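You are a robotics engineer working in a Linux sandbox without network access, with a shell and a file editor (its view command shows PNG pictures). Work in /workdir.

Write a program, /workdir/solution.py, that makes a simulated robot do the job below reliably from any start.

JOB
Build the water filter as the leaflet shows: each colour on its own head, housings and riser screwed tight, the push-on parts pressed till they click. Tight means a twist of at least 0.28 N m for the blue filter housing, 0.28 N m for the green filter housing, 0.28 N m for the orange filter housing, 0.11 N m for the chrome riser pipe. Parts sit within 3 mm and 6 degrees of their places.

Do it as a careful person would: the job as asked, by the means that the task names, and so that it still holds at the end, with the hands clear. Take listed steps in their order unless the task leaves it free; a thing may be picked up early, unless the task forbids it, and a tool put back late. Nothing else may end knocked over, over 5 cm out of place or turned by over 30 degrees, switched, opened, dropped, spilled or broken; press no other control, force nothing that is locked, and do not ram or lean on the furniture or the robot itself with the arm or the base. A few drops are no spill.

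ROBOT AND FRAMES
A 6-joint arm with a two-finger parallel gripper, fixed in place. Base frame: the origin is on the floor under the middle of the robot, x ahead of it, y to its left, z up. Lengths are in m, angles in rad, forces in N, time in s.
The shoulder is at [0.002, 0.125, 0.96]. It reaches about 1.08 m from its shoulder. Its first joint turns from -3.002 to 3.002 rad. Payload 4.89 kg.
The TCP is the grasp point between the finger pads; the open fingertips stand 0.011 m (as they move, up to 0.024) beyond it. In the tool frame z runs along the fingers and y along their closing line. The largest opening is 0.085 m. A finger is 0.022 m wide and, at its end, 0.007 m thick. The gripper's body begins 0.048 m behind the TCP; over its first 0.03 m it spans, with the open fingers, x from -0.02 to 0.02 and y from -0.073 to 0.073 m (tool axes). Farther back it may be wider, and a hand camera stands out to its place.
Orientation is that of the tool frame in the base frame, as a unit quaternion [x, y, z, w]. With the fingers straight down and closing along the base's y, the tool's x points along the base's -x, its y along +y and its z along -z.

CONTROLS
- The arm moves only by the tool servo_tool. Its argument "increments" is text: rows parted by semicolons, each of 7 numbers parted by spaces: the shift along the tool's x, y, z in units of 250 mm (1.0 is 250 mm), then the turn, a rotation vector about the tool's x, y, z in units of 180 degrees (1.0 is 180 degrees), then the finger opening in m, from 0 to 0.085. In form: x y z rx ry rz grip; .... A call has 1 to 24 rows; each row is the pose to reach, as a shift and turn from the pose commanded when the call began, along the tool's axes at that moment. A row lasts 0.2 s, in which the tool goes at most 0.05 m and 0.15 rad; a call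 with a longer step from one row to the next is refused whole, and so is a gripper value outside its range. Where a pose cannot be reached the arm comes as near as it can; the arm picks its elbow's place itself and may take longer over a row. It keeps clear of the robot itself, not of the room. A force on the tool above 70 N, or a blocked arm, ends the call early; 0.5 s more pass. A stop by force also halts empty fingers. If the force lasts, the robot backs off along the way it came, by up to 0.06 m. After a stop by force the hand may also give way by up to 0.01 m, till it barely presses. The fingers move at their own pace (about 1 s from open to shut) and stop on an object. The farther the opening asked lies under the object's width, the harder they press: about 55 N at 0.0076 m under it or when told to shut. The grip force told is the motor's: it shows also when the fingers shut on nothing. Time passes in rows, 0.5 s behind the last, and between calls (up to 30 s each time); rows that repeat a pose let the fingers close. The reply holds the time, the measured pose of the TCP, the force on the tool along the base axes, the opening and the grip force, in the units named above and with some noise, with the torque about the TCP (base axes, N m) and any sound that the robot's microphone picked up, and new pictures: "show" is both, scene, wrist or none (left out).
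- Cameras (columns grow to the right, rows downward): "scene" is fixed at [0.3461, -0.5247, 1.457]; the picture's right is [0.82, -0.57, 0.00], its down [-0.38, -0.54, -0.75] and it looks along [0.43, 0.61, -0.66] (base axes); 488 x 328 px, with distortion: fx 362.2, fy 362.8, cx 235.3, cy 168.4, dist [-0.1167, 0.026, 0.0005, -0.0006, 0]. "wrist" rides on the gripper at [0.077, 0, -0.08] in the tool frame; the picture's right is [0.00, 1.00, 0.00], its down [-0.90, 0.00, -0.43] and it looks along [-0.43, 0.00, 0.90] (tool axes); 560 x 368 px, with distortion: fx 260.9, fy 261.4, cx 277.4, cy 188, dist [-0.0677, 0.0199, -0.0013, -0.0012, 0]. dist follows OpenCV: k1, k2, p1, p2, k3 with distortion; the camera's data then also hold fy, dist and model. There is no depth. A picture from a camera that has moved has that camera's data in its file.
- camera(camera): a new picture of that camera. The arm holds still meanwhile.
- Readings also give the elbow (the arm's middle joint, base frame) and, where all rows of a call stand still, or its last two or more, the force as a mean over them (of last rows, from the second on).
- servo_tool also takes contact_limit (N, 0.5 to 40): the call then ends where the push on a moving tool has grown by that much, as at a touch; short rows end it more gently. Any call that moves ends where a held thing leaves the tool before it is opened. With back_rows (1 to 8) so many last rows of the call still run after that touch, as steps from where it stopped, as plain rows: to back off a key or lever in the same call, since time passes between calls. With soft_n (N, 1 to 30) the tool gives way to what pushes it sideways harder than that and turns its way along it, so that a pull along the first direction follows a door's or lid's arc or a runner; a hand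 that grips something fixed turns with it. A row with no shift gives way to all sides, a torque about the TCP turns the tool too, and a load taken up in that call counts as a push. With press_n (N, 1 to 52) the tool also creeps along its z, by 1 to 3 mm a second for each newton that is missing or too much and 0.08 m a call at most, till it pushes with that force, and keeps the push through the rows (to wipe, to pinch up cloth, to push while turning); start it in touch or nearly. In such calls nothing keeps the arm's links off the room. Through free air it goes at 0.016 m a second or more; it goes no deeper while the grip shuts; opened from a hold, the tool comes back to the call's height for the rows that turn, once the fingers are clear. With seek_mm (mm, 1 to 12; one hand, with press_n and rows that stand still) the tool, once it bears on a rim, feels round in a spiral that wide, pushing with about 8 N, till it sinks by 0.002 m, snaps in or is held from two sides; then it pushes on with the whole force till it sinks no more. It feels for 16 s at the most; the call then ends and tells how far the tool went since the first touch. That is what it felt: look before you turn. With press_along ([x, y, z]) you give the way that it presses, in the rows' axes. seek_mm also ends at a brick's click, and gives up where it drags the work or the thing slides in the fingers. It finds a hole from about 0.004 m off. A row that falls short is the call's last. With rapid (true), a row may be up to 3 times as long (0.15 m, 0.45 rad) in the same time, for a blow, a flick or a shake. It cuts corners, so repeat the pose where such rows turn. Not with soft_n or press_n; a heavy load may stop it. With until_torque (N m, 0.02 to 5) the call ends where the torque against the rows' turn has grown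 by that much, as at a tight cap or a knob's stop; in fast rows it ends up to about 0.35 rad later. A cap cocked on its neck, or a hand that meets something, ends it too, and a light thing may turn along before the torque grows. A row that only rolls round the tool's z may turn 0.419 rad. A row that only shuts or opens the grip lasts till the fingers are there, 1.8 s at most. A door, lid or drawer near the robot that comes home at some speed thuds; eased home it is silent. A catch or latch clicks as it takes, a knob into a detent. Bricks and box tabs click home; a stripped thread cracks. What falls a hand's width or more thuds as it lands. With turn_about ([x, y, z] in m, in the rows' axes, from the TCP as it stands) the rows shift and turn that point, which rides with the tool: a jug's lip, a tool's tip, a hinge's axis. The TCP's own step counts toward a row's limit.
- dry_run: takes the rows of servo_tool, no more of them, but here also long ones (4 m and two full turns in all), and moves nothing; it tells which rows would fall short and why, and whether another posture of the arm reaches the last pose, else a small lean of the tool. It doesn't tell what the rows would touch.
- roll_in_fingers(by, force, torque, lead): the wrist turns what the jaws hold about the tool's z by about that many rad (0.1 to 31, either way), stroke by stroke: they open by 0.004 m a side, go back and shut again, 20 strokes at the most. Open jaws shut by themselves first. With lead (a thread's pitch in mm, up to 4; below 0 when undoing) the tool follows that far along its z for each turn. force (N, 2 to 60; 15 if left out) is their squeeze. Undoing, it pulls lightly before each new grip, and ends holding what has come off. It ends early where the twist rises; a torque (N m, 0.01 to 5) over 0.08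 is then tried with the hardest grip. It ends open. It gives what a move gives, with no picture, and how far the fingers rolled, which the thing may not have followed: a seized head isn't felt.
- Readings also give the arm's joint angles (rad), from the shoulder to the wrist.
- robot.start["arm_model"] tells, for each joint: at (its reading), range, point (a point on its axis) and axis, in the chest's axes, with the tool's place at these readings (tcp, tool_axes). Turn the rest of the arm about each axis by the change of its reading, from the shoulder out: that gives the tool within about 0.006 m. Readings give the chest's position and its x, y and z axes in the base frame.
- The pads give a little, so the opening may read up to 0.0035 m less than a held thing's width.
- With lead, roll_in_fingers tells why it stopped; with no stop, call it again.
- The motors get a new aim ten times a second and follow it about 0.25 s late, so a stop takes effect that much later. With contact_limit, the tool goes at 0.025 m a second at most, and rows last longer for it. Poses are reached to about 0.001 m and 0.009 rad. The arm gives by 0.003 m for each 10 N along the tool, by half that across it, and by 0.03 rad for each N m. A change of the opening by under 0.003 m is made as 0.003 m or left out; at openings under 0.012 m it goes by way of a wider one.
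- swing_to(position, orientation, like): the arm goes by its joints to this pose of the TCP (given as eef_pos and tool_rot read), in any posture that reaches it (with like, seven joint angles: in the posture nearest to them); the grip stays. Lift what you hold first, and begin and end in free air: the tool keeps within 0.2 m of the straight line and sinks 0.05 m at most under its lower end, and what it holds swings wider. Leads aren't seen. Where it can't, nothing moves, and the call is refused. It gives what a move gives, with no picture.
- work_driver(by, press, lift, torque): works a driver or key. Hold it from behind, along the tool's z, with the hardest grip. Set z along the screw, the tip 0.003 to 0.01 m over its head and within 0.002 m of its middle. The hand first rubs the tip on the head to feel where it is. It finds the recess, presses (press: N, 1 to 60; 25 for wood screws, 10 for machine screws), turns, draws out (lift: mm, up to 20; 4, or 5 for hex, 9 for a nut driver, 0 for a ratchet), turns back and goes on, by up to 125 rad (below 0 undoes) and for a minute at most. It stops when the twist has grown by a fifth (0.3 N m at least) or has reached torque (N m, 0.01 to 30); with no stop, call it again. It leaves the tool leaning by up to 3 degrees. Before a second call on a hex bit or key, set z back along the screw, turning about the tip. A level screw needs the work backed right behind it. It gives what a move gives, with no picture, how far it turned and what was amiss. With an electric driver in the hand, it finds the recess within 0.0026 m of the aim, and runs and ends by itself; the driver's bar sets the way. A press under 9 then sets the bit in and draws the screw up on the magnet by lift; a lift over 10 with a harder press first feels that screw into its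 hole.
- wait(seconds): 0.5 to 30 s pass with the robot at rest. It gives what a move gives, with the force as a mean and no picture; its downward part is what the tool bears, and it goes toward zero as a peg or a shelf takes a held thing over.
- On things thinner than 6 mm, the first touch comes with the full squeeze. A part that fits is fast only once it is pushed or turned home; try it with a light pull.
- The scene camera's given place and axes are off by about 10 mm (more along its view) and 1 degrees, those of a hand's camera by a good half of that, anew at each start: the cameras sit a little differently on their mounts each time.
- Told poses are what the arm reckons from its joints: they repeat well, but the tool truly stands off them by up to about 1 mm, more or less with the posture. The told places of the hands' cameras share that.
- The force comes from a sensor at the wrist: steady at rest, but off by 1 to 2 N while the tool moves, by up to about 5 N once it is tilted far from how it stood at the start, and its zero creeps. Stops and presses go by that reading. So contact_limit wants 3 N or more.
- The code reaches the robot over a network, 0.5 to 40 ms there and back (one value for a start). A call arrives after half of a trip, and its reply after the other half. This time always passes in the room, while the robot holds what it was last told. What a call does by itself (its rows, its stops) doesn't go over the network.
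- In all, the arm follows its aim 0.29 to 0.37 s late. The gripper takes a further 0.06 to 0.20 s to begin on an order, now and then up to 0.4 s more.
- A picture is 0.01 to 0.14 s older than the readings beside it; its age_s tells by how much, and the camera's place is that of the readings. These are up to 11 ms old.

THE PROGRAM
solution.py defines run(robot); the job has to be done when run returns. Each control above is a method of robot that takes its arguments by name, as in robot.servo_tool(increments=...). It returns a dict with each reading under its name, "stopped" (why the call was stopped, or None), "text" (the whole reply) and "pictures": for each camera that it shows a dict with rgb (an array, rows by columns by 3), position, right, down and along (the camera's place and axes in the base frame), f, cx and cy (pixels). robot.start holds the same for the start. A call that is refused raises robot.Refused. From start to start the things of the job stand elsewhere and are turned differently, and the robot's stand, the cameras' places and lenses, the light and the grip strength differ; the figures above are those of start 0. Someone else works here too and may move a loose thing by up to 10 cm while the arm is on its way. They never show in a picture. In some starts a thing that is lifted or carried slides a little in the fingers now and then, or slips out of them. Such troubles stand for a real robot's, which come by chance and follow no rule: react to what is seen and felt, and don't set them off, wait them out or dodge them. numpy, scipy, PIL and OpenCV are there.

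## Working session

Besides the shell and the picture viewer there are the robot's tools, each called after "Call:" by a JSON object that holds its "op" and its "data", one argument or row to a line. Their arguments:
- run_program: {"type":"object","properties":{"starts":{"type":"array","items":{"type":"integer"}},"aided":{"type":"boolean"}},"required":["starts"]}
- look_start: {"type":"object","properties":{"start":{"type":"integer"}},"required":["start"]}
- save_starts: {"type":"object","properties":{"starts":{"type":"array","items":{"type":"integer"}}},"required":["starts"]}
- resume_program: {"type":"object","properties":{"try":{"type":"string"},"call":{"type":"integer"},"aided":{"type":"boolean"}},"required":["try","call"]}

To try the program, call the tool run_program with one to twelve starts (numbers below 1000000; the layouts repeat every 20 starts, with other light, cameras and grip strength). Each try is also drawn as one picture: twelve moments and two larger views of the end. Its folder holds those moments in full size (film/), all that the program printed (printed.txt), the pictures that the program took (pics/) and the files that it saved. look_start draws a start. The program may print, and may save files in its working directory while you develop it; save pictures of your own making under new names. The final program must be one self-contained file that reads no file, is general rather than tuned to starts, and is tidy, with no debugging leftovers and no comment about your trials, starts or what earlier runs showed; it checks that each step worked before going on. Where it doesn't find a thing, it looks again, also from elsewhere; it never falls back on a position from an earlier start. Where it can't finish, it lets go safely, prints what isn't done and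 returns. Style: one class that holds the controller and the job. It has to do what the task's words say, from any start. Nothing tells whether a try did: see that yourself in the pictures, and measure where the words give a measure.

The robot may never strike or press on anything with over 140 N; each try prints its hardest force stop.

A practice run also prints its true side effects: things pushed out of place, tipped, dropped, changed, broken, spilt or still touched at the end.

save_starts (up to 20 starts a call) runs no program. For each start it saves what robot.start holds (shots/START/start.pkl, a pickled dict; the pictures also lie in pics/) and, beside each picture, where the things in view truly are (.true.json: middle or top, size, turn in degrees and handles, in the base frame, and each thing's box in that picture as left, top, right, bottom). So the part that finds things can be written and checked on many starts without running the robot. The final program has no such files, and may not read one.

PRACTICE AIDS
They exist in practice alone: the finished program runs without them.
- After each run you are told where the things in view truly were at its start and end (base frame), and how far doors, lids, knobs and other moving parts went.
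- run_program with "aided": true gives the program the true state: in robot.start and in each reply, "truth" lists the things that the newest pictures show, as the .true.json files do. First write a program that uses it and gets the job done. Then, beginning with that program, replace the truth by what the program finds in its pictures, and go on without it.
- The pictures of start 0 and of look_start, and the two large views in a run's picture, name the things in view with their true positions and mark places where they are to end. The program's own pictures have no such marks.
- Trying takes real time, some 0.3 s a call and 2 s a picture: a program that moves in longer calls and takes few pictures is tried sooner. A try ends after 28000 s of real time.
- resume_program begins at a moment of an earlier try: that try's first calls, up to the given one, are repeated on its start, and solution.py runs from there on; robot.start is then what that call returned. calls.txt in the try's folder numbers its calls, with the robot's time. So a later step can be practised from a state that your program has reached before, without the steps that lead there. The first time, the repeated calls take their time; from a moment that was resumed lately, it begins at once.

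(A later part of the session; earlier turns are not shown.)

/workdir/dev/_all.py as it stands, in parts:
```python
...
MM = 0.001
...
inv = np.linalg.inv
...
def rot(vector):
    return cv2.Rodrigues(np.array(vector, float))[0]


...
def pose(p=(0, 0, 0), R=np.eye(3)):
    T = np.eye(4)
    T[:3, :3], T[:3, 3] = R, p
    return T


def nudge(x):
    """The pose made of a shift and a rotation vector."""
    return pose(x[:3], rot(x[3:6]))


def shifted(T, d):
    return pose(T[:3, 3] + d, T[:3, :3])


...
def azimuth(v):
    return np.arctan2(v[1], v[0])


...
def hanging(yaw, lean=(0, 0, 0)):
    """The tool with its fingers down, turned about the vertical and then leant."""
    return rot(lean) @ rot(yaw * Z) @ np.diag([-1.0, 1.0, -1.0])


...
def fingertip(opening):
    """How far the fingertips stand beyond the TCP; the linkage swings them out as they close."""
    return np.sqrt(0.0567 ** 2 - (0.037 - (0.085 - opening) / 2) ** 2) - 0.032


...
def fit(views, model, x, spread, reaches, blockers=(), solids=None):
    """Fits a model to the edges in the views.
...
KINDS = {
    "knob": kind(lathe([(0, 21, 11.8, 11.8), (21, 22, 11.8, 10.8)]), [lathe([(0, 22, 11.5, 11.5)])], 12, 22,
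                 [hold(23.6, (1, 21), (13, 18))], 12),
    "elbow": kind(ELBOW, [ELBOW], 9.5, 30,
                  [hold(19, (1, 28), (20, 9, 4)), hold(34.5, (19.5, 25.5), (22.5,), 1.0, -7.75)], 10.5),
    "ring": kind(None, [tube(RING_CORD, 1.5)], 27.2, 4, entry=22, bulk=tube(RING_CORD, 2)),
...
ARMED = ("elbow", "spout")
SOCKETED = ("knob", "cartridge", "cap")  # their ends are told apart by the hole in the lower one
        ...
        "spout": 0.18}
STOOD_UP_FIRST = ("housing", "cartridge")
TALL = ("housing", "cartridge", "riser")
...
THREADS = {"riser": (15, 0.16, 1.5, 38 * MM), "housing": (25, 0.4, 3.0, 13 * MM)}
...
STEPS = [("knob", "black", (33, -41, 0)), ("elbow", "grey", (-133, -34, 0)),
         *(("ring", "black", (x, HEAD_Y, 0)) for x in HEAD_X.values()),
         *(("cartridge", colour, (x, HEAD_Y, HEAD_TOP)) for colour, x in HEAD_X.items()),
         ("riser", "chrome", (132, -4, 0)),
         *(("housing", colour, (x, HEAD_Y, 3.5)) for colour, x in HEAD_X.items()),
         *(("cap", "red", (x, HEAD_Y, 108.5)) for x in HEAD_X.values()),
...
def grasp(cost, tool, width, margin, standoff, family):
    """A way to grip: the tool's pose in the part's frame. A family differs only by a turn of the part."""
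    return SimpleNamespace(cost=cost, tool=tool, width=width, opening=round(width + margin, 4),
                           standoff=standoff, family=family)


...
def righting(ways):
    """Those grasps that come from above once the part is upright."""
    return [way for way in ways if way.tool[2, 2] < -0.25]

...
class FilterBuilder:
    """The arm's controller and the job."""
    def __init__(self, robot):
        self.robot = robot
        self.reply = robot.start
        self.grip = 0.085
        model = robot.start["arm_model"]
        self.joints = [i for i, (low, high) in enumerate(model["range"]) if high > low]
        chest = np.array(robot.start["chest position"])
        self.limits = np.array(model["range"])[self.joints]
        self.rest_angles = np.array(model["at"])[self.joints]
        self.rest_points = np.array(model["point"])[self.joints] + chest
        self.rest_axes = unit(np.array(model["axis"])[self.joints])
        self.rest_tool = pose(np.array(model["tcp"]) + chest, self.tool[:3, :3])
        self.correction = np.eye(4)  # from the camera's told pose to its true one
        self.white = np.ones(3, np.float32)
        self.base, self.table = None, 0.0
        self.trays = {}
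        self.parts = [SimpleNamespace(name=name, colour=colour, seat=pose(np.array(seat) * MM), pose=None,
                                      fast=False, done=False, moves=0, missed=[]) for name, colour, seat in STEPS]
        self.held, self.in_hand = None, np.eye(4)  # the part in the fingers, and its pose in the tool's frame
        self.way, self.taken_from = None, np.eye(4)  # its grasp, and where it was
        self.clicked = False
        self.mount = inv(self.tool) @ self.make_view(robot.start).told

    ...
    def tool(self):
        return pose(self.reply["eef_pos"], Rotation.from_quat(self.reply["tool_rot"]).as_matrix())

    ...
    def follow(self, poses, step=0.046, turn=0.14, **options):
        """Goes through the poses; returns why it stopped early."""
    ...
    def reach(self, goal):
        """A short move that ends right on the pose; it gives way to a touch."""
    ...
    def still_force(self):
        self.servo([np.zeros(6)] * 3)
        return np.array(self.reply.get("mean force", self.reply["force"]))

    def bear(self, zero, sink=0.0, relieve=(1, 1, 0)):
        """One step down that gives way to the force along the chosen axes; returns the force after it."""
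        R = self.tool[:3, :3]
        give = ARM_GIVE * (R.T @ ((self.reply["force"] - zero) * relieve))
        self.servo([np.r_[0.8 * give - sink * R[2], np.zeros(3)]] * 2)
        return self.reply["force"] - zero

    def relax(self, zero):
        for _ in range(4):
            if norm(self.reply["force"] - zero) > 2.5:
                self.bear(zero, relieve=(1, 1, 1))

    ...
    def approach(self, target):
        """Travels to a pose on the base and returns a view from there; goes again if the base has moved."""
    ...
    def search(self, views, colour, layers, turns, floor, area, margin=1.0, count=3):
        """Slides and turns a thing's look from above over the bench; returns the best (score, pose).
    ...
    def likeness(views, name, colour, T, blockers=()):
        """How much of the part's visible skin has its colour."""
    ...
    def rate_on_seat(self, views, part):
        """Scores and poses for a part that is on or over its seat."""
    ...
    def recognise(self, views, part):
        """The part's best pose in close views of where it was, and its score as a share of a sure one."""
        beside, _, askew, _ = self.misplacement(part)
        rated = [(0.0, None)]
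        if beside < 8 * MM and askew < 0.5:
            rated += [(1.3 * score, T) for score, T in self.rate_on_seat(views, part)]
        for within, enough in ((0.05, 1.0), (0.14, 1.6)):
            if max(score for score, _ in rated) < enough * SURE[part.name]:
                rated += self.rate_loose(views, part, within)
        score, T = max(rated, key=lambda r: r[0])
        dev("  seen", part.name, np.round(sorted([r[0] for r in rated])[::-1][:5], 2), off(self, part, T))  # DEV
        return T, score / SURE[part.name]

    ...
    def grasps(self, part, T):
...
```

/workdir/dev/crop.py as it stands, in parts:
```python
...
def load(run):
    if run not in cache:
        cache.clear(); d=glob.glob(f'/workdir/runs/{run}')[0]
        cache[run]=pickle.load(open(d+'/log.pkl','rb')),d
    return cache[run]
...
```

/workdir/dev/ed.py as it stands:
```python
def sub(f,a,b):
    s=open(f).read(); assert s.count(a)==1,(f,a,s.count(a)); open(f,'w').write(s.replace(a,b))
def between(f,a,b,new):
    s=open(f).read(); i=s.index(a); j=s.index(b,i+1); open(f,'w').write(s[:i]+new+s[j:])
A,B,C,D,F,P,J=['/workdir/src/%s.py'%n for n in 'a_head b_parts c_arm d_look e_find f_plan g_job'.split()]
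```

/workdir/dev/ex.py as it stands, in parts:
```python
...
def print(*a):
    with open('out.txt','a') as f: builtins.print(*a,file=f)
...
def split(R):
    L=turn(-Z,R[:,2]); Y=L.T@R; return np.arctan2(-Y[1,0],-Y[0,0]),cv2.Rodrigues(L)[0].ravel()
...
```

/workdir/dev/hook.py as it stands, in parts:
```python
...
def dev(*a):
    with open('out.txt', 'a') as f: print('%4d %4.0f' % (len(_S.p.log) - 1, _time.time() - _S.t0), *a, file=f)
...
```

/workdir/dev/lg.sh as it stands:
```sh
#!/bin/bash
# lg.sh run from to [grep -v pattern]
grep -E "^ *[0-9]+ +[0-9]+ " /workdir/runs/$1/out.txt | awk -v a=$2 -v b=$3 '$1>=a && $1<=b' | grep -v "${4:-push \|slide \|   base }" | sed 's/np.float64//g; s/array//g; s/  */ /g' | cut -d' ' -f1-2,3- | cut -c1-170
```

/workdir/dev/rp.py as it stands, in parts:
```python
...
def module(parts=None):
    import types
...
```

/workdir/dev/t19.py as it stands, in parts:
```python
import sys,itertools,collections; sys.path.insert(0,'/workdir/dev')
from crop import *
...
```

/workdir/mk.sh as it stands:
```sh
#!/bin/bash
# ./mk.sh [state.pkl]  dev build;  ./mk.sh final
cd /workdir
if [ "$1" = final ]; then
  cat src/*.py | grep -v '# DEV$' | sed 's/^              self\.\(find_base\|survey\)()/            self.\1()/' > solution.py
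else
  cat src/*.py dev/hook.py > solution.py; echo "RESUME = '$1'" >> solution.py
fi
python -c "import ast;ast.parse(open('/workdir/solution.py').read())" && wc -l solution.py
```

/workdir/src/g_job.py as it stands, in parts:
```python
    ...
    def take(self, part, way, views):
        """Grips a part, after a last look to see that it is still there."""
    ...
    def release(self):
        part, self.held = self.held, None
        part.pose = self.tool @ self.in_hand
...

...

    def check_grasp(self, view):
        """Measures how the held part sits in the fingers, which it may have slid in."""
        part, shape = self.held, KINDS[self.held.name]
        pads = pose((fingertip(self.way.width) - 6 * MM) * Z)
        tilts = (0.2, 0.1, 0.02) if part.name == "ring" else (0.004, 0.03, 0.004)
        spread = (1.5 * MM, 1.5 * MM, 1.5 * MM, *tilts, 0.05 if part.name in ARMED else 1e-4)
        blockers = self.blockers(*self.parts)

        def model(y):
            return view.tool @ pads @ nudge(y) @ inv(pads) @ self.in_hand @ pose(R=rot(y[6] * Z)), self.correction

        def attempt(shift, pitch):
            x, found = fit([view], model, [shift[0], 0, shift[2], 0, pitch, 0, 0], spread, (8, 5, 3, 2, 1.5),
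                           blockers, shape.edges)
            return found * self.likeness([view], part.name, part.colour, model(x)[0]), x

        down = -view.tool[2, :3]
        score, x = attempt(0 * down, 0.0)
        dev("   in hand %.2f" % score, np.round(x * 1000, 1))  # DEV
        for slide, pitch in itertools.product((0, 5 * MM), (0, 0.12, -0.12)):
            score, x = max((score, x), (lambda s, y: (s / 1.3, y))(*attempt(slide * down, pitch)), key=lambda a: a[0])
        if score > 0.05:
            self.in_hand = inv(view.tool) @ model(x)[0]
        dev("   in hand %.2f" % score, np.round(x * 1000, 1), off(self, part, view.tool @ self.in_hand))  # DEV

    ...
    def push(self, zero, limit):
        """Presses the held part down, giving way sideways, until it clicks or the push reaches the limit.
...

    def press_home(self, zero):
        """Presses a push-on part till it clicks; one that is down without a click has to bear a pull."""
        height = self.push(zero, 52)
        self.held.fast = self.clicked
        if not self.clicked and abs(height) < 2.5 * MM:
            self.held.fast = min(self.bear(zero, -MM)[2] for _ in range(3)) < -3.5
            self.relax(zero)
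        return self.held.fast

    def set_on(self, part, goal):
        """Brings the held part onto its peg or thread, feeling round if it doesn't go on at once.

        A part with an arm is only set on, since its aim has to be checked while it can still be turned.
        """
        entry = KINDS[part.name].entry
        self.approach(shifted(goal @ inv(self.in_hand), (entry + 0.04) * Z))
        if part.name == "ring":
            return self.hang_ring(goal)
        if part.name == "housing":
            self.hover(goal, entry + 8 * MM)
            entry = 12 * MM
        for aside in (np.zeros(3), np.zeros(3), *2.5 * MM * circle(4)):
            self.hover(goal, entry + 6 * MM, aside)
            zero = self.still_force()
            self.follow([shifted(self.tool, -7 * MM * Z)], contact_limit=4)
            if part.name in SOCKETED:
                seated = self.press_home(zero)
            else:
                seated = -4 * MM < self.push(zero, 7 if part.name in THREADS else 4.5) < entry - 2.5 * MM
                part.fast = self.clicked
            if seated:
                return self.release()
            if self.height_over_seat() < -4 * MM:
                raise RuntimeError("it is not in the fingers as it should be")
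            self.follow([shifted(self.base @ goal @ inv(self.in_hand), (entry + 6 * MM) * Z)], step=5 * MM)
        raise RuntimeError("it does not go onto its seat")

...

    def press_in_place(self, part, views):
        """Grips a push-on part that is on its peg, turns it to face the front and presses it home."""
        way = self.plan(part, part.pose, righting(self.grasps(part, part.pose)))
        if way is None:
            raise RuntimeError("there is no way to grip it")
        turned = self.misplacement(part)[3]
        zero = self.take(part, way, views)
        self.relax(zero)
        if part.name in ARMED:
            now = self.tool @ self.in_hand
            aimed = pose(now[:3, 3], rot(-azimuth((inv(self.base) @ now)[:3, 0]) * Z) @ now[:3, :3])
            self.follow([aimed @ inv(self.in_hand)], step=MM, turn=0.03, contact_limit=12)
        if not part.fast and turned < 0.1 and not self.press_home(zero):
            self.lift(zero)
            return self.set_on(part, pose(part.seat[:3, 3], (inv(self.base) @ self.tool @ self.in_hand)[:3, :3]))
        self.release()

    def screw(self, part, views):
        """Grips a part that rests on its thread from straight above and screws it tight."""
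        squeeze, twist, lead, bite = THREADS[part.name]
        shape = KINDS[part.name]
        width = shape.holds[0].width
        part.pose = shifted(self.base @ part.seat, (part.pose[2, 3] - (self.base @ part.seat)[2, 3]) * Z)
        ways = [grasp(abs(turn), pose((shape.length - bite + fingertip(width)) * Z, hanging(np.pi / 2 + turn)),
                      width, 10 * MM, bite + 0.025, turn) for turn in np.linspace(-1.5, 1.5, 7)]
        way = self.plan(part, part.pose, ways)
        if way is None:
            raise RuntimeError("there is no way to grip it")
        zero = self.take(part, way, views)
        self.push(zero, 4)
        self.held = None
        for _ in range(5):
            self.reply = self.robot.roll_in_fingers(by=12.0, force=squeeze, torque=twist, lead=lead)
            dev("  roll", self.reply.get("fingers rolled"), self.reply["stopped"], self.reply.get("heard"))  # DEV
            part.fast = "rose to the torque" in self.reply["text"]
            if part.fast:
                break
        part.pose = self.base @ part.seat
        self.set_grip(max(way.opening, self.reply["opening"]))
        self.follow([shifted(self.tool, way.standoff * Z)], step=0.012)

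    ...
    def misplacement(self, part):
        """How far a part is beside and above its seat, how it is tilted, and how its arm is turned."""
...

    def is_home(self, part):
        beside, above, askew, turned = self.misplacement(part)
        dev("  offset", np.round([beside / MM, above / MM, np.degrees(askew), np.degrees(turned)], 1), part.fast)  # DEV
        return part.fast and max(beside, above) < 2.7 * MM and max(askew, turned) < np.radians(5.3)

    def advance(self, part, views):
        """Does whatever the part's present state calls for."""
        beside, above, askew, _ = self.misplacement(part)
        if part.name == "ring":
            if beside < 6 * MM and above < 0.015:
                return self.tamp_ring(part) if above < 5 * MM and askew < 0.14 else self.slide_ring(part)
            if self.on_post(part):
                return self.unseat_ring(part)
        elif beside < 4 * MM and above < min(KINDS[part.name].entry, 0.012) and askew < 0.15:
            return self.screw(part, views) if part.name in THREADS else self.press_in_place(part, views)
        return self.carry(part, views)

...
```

```bash
cd /workdir; cat > /tmp/e.py <<'E'
import sys; sys.path.insert(0,'/workdir/dev')
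from ed import *
between(J,'    def check_grasp','        if score > 0.05:','''    def check_grasp(self, view):
        """Measures how the held part sits in the fingers; it may have slid down or tipped between the pads."""
        part, down = self.held, -view.tool[2, :3]
        pads = pose((fingertip(self.way.width) - 6 * MM) * Z, rot(np.arctan2(down[0], down[2]) * Y))
        spread = (0.2 * MM, MM, 0.55 * MM, 0.004, 0.008, 0.004, 0.05 if part.name in ARMED else 1e-4)
        if part.name == "ring":
            spread = (1.5 * MM, 1.5 * MM, 1.5 * MM, 0.2, 0.1, 0.02, 1e-4)
        blockers = self.blockers(*self.parts)

        def model(y):
            return view.tool @ pads @ nudge(y) @ inv(pads) @ self.in_hand @ pose(R=rot(y[6] * Z)), self.correction

        def attempt(slide, pitch):
            x, found = fit([view], model, [0, 0, slide, 0, pitch, 0, 0], spread, (8, 5, 3, 2, 1.5),
                           blockers, KINDS[part.name].edges)
            doubt = (1 + 40 * slide) * (1 + 6 * abs(pitch))
            return found * self.likeness([view], part.name, part.colour, model(x)[0]) / doubt, x

        score, x = max(itertools.starmap(attempt, itertools.product((0, 5 * MM, 10 * MM), (0, 0.12, -0.12))),
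                       key=lambda a: a[0])
''')
sub(F,'''            rated += [(1.3 * score, T) for score, T in self.rate_on_seat(views, part)]''','''            bonus = 1.8 if part.colour == "grey" else 1.3
            rated += [(bonus * score, T) for score, T in self.rate_on_seat(views, part)]''')
E
python /tmp/e.py; ./mk.sh; sed -n '/def check_grasp/,/def height_over/p' src/g_job.py | tail -22; dev/lg.sh 028_start16 165 300 "   base " | cut -c1-140 | head -50
```

```text
1849 solution.py
            doubt = (1 + 40 * slide) * (1 + 6 * abs(pitch))
            return found * self.likeness([view], part.name, part.colour, model(x)[0]) / doubt, x

        score, x = max(itertools.starmap(attempt, itertools.product((0, 5 * MM, 10 * MM), (0, 0.12, -0.12))),
                       key=lambda a: a[0])
        if score > 0.05:
            self.in_hand = inv(view.tool) @ model(x)[0]
        dev("   in hand %.2f" % score, np.round(x * 1000, 1), off(self, part, view.tool @ self.in_hand))  # DEV

    def hover(self, goal, height, aside=(0, 0, 0)):
        """Holds the part this high over its goal on the base, by what the camera sees of both."""
        def target():
            return shifted(goal @ inv(self.in_hand), height * Z + aside)

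        self.reach(self.base @ target())
        view = self.snap()
        self.check_grasp(view)
        if not self.check_base([view]):
            self.check_grasp(self.approach(target()))
        self.reach(self.base @ target())

    def height_over_seat(self):
 165 433 lifted [-0.6 0.2 -0.5]
 170 448 in hand 0.31 [ -0.1 0.5 0.6 0.2 -34.9 0.2 -6.5]
 170 448 in hand 0.31 [ -0.1 0.5 0.6 0.2 -34.9 0.2 -6.5] at [756 239 793] tilt 2 ERR [ 1. -0. -0.9] true tilt 1 yaw -106.0
 177 457 push 7.4 [ 0.3 -0.1 0.5] 
 178 459 push 5.6 [0.1 0.4 0.5] 
 179 460 push 4.5 [-0.3 0.3 0.4] 
 180 461 push 2.5 [0. 0.6 0.4] 
 181 463 push 0.3 [-0.2 0.4 0.9] 
 182 464 push -0.1 [-1.2 0.3 4.6] 
 192 487 seen elbow [0.25 0.25 0.25 0.21 0.2 ] at [756 239 778] tilt 0 ERR [ 1.8 -1.1 0. ] true tilt 0 yaw -104.0
 192 487 offset [0.4 0.9 0.2 3. ] False
 194 494 last look [0.15 0.27 0.18 0.63]
 204 505 grip 0.0188 0.019 [ 0.1 -0.2 -0.2]
 206 509 push 0.9 [-1.1 -0.3 3.9] 
 207 510 push 0.9 [-0. 0.9 5.7] 
 208 512 push 0.8 [-2.3 -0.4 9.8] 
 209 514 push 0.8 [-2. 1.1 13.8] 
 210 516 push 0.8 [-2.9 0.7 17.5] 
 211 518 push 0.7 [-1.5 -0.2 19.4] 
 212 520 push 0.7 [-2.6 -0.9 23.5] 
 213 521 push 0.7 [-1.8 0.7 27.1] 
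 214 523 push 0.6 [-2.7 -0.2 31.1] 
 215 525 push 0.1 [-3.6 -0. 34.5] 
 216 527 push -0.2 [-4.3 -0. 36.3] 
 217 529 push -0.7 [-1.7 0.2 37.4] 
 218 530 push -3.4 [-0.7 0.6 37. ] 
 219 532 push -5.1 [-0.9 0.7 37.2] 
 224 542 lifted [-0.1 -0.4 -0.8]
 231 554 in hand 0.12 [ -1.2 -0.1 -4. 0.1 -29.2 0.1 -19.8]
 231 554 in hand 0.12 [ -1.2 -0.1 -4. 0.1 -29.2 0.1 -19.8] at [756 239 798] tilt 2 ERR [ 3.1 -1.4 -2.2] true tilt 1 yaw -103.0
 238 565 push 8.2 [ 0.4 0.4 -0.3] 
 239 566 push 7.5 [ 2.1 -0. 3. ] 
 240 568 push 5.8 [3.5 0.2 3.2] 
 241 570 push 2.1 [ 2.1 -0. 0.5] 
 242 572 push 0.7 [ 1.4 -0.2 0.4] 
 243 573 push -0.5 [0.7 0.1 2.8] 
 244 575 push -0.5 [ 0.2 -0. 4.8] 
 255 602 seen elbow [0.25 0.25 0.25 0.21 0.2 ] at [755 239 779] tilt 0 ERR [ 1.6 -1.1 0.8] true tilt 0 yaw -102.0
 255 602 offset [0.2 1.7 0.4 0.8] False
 257 609 last look [0.31 0.63 0.19 0.28]
 267 620 grip 0.0185 0.019 [ 0.3 1. -0.1]
 269 624 push 1.8 [0. 0.5 2.2] 
 270 626 push 1.8 [-0.7 0.5 6.1] 
 271 627 push 1.7 [-1.6 0.4 10. ] 
 272 629 push 1.7 [-1.5 1.4 13.7] 
 273 631 push 1.7 [-4.3 0.1 18.2] 
 274 633 push 1.7 [-3.4 1. 19.6] 
 275 634 push 1.6 [-2.4 -0.1 23.3] 
 276 636 push 1.5 [-3.5 -0.5 27.3] 
 277 638 push 1.5 [-2.8 0.6 30.5] 
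```

```bash
cd /workdir; dev/lg.sh 028_start16 277 300 "   base " | cut -c1-140; cat > dev/clicks.py <<'E'
import sys,re,glob,numpy as np,collections
D=collections.defaultdict(list)
for b in sys.argv[1:]:
  for f in sorted(glob.glob(f'/workdir/runs/{b}_start*/out.txt')):
    s=f.split('start')[1].split('/')[0]; seq=[]
    def flush():
        if seq and max(x[1] for x in seq)>9 or any(x[2] for x in seq):
            i=int(np.argmax([x[1] for x in seq])); D[cur].append('%s:%.0f%s'%(s,seq[i][1],'' if any(x[2] for x in seq) else '!(%.0f)'%seq[-1][0]))
        seq.clear()
    for l in open(f):
        m=re.search(r'push (\S+) \[(.*?)\] (CLICK)?',l)
        if m: seq.append((float(m[1]),float(m[2].split()[2]),bool(m[3])))
        elif 'heard' not in l: flush()
        if '=====' in l: cur=l.split()[-1]
for k,v in D.items(): print(k,' '.join(v[:75]))
E
python dev/clicks.py 027 028 | cut -c1-900
```

```text
 277 638 push 1.5 [-2.8 0.6 30.5] 
 278 640 push 1.4 [-1.8 -0.2 34.3] 
 279 642 push 1.4 [-2.3 -0.4 36.4] 
 280 644 ['heard: snap']
 280 644 push 0.5 [-3.9 -1.1 38.9] CLICK
 292 674 seen elbow [0.25 0.24 0.24 0.19 0.19] at [754 239 778] tilt 1 ERR [ 1.4 -1.4 0.6] true tilt 0 yaw -101.0
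 292 674 offset [0.1 0.5 0.5 0. ] True
 292 674 ===== 2 black ring
 298 688 seen ring [0.99 0.99 0. ] at [ 631 -287 750] tilt 1 ERR [ 1.1 -0.9 0.3] true tilt 0 yaw -90.0
 298 688 offset [504.4 -13.8 0.6 0. ] False
knob 0:22 1:24 10:36!(-14) 10:36!(-14) 10:45!(-14) 10:50!(-31) 10:34!(-14) 10:44!(-32) 11:25 12:15 2:24 4:20 5:24 6:12 7:24 8:21 9:22 10:16 13:14 14:19 15:13 16:18 17:13 18:23 19:18 2:25 5:26 8:22 9:23
elbow 0:32 1:38 11:26 12:24!(11) 12:37 2:33 4:28 5:29 6:24 7:33 8:33 9:24 10:28 16:37!(-5) 16:39 19:9!(2) 19:21 9:24
cartridge 0:27 0:25 0:30 1:20 1:17 1:19 11:31 11:31 11:25 12:25!(17) 12:25!(17) 12:25!(18) 12:25!(18) 12:24!(17) 12:25!(18) 12:25!(17) 12:25!(18) 12:25!(18) 12:25!(18) 12:22!(18) 12:24!(18) 12:25!(17) 12:25!(17) 12:25!(18) 12:23!(18) 12:25!(18) 12:25!(18) 12:25!(17) 12:26!(18) 12:25!(18) 12:25!(18) 12:24!(18) 12:23!(18) 12:25!(17) 12:25!(18) 12:23!(18) 12:25!(17) 12:22!(17) 12:25!(18) 12:23!(17) 12:25!(18) 12:23!(18) 12:24!(18) 12:26!(18) 12:25!(18) 12:25!(17) 12:23!(17) 12:25!(18) 12:25!(18) 12:25!(18) 12:23!(17) 12:25!(17) 12:25!(18) 12:24!(17) 12:25!(18) 12:25!(18) 12:24!(18) 12:25!(17) 12:25!(17) 12:25!(17) 12:25!(17) 12:25!(18) 12:25!(18) 12:25!(17) 12:25!(17) 12:25!(17) 12:22!(18) 12:25!(18) 12:25!(18) 12:25!(17) 12:25!(18) 12:23!(17) 12:25!(18) 12:22!(18) 12:25!(17)
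housing 0:9!(7) 0:9!(6) 11:10!(6) 11:10!(6) 6:10!(6) 6:9!(6) 10:9!(6) 10:11!(6) 16:11!(6) 16:11!(6) 9:10!(6)
cap 0:17 0:23 0:16 1:20 1:17 1:28 11:17 11:27 11:21 4:24 4:13 4:26 6:24 6:15 6:17 10:17 10:23 10:12 16:23 16:21 16:20 9:18 9:25 9:26
spout 0:16 1:20 11:22 4:16 6:15 10:26 16:18 9:26
riser 11:11!(5) 4:10!(4) 10:9!(4)
```

```bash
cd /workdir; cat > /tmp/e.py <<'E'
import sys; sys.path.insert(0,'/workdir/dev')
from ed import *
between(J,'    def press_home','    def set_on','')
between(J,'''            if part.name in SOCKETED:
                seated''','''            self.follow([shifted(self.base @ goal @ inv(self.in_hand), (entry + 6''','''            height = self.push(zero, 30 if part.name in SOCKETED else 7 if part.name in THREADS else 4.5)
            part.fast = self.clicked
            if part.fast or -4 * MM < height < entry - (5 if part.name in SOCKETED else 2.5) * MM:
                return self.release()
            if height < -4 * MM:
                raise RuntimeError("it is not in the fingers as it should be")
''')
between(J,'    def press_in_place','    def screw','''    def aim(self, part, views):
        """Grips a part that is loose on its peg and turns its arm to the front."""
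        way = self.plan(part, part.pose, righting(self.grasps(part, part.pose)))
        if way is None:
            raise RuntimeError("there is no way to grip it")
        part.turns += 1
        self.relax(self.take(part, way, views))
        now = self.tool @ self.in_hand
        aimed = pose(now[:3, 3], rot(-azimuth((inv(self.base) @ now)[:3, 0]) * Z) @ now[:3, :3])
        self.follow([aimed @ inv(self.in_hand)], step=MM, turn=0.03, contact_limit=12)
        part.missed = []
        self.release()

    def press_home(self, part):
        """Presses a part that is on its peg till it clicks, with the fingertips; on the spout they straddle its pipe."""
        gap, turns = (0.014, (0, np.pi)) if part.name == "spout" else (0.0, np.linspace(-1.5, 1.5, 7))
        top = max(self.misplacement(part)[1], 0) + KINDS[part.name].length + 5 * MM
        ways = [grasp(abs(turn), pose((top + fingertip(gap)) * Z, hanging(np.pi / 2 + turn)), gap, 0,
                      0.045 if gap else 0.02, turn) for turn in turns]
        way = self.plan(part, self.base @ part.seat, ways)
        if way is None:
            raise RuntimeError("there is no way to press on it")
        self.grip = gap
        self.approach(part.seat @ way.tool @ pose(-way.standoff * Z))
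        self.reach(self.base @ part.seat @ way.tool)
        zero, start, self.clicked = self.still_force(), self.tool, False
        for _ in range(28):
            force = self.bear(zero, 1.8 * MM)
            dev("      push %.1f" % ((self.tool[2, 3] - start[2, 3]) / MM), np.round(force, 1), "CLICK" * self.clicked)  # DEV
            part.fast = self.clicked or force[2] > FIRM
            if part.fast or start[2, 3] - self.tool[2, 3] > top - KINDS[part.name].length + 5 * MM:
                break
        self.follow([start, shifted(start, way.standoff * Z)], step=0.012)
        part.pose = self.base @ part.seat

''')
sub(J,'''        beside, above, askew, _ = self.misplacement(part)
        if part.name == "ring":''','''        beside, above, askew, turned = self.misplacement(part)
        if part.name == "ring":''')
sub(J,'''            return self.screw(part, views) if part.name in THREADS else self.press_in_place(part, views)
''','''            if part.name in THREADS:
                return self.screw(part, views)
            return self.aim(part, views) if turned > min(0.04 + 0.01 * part.turns, 0.08) else self.press_home(part)
''')
sub(J,'max(askew, turned) < np.radians(5.3)','askew < np.radians(5.3) and turned < np.radians(6)')
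sub(C,'moves=0, missed=[]) for name, colour, seat in STEPS]','moves=0, turns=0, missed=[])\n                      for name, colour, seat in STEPS]')
sub(B,'STOOD_UP_FIRST =','FIRM = 52  # a push (N) that takes any push-on part home\nSTOOD_UP_FIRST =')
E
python /tmp/e.py; ./mk.sh; sed -n '/def push/,/def carry/p' src/g_job.py; cat > dev/t20.py <<'E'
"""fingertip press plans on all layouts"""
import sys,json,types; sys.path.insert(0,'/workdir/dev')
from rp import *
S=module(); S.dev=lambda *a:None
for s in range(20):
    st=pickle.load(open(f'/workdir/shots/{s}/start.pkl','rb')); b=S.FilterBuilder(types.SimpleNamespace(start=st))
    tr=json.load(open(glob.glob(f'/workdir/shots/{s}/pics/*scene.true.json')[0])); tr=tr['things'] if isinstance(tr,dict) else tr
    t=[t for t in tr if 'base' in t['name']][0]; c=t.get('centre') or t.get('middle'); yaw=t.get('yaw',t.get('turn'))
    b.base=S.pose([c[0],c[1],.7615],S.rot(np.radians(yaw)*S.Z)); b.table=.7615-.032; out=[]
    for p in b.parts:
        p.pose=b.base@p.seat
        if p.name in ('knob','elbow','cartridge','cap','spout'):
            orig=b.plan; got=[]
            class Stop(Exception): pass
            def plan(*a,**k): got.append(orig(*a,**k)); raise Stop
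            b.plan=plan
            try: b.press_home(p)
            except Stop: pass
            del b.plan; out.append(got[0] and round(got[0].total,1))
        p.done=True
    print(s,np.round(c[:2],2),[o if o is None else float(o) for o in out])
E
python dev/t20.py
```

```text
1859 solution.py
    def push(self, zero, limit):
        """Presses the held part down, giving way sideways, until it clicks or the push reaches the limit.

        Returns how high it then is above its seat.
        """
        self.clicked = False
        for _ in range(32):
            force = self.bear(zero, 1.8 * MM)
            height = self.height_over_seat()
            dev("      push %.1f" % (height / MM), np.round(force, 1), "CLICK" * self.clicked)  # DEV
            on_top = height > KINDS[self.held.name].entry - 1.5 * MM
            if self.clicked or height < -4 * MM or force[2] > (min(limit, 22) if on_top else limit):
                break
        self.relax(zero)
        return height

    def set_on(self, part, goal):
        """Brings the held part onto its peg or thread, feeling round if it doesn't go on at once.

        A part with an arm is only set on, since its aim has to be checked while it can still be turned.
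        """
        entry = KINDS[part.name].entry
        self.approach(shifted(goal @ inv(self.in_hand), (entry + 0.04) * Z))
        if part.name == "ring":
            return self.hang_ring(goal)
        if part.name == "housing":
            self.hover(goal, entry + 8 * MM)
            entry = 12 * MM
        for aside in (np.zeros(3), np.zeros(3), *2.5 * MM * circle(4)):
            self.hover(goal, entry + 6 * MM, aside)
            zero = self.still_force()
            self.follow([shifted(self.tool, -7 * MM * Z)], contact_limit=4)
            height = self.push(zero, 30 if part.name in SOCKETED else 7 if part.name in THREADS else 4.5)
            part.fast = self.clicked
            if part.fast or -4 * MM < height < entry - (5 if part.name in SOCKETED else 2.5) * MM:
                return self.release()
            if height < -4 * MM:
                raise RuntimeError("it is not in the fingers as it should be")
            self.follow([shifted(self.base @ goal @ inv(self.in_hand), (entry + 6 * MM) * Z)], step=5 * MM)
        raise RuntimeError("it does not go onto its seat")

    def carry(self, part, views):
0 [0.8 0.2] [0.0, 0.0, 0.0, 0.0, 0.0, 0.0, 0.0, 0.0, 0.0]
1 [0.68 0.15] [0.0, 0.0, 0.0, 0.0, 0.0, 0.0, 0.0, 0.0, 0.0]
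2 [0.73 0.25] [0.0, 0.0, 0.0, 0.0, 0.0, 0.0, 0.0, 0.0, 0.0]
3 [0.82 0.21] [0.0, 0.0, 0.0, 0.0, 0.0, 0.0, 0.0, 0.0, 0.0]
4 [0.68 0.04] [0.0, 0.0, 0.0, 0.0, 0.0, 0.0, 0.0, 0.0, 0.0]
5 [0.86 0.05] [0.0, 0.0, 0.0, 0.0, 0.0, 0.0, 0.0, 0.0, 0.0]
6 [0.71 0.21] [0.0, 0.0, 0.0, 0.0, 0.0, 0.0, 0.0, 0.0, 0.0]
7 [0.66 0.26] [0.0, 0.0, 0.0, 0.0, 0.0, 0.0, 0.0, 0.0, 0.0]
8 [0.7  0.05] [0.0, 0.0, 0.0, 0.0, 0.0, 0.0, 0.0, 0.0, 0.0]
9 [0.83 0.26] [0.0, 0.0, 0.0, 0.0, 0.0, 0.0, 0.0, 0.0, 0.0]
10 [0.76 0.09] [0.0, 0.0, 0.0, 0.0, 0.0, 0.0, 0.0, 0.0, 0.0]
11 [0.7 0.1] [0.0, 0.0, 0.0, 0.0, 0.0, 0.0, 0.0, 0.0, 0.0]
12 [0.82 0.15] [0.0, 0.0, 0.0, 0.0, 0.0, 0.0, 0.0, 0.0, 0.0]
13 [0.71 0.14] [0.0, 0.0, 0.0, 0.0, 0.0, 0.0, 0.0, 0.0, 0.0]
14 [0.69 0.19] [0.0, 0.0, 0.0, 0.0, 0.0, 0.0, 0.0, 0.0, 0.0]
15 [0.81 0.04] [0.0, 0.0, 0.0, 0.0, 0.0, 0.0, 0.0, 0.0, 0.0]
16 [0.77 0.1 ] [0.0, 0.0, 0.0, 0.0, 0.0, 0.0, 0.0, 0.0, 0.0]
17 [0.77 0.16] [0.0, 0.0, 0.0, 0.0, 0.0, 0.0, 0.0, 0.0, 0.0]
18 [0.74 0.1 ] [0.0, 0.0, 0.0, 0.0, 0.0, 0.0, 0.0, 0.0, 0.0]
19 [0.7  0.05] [0.0, 0.0, 0.0, 0.0, 0.0, 0.0, 0.0, 0.0, 0.0]
```

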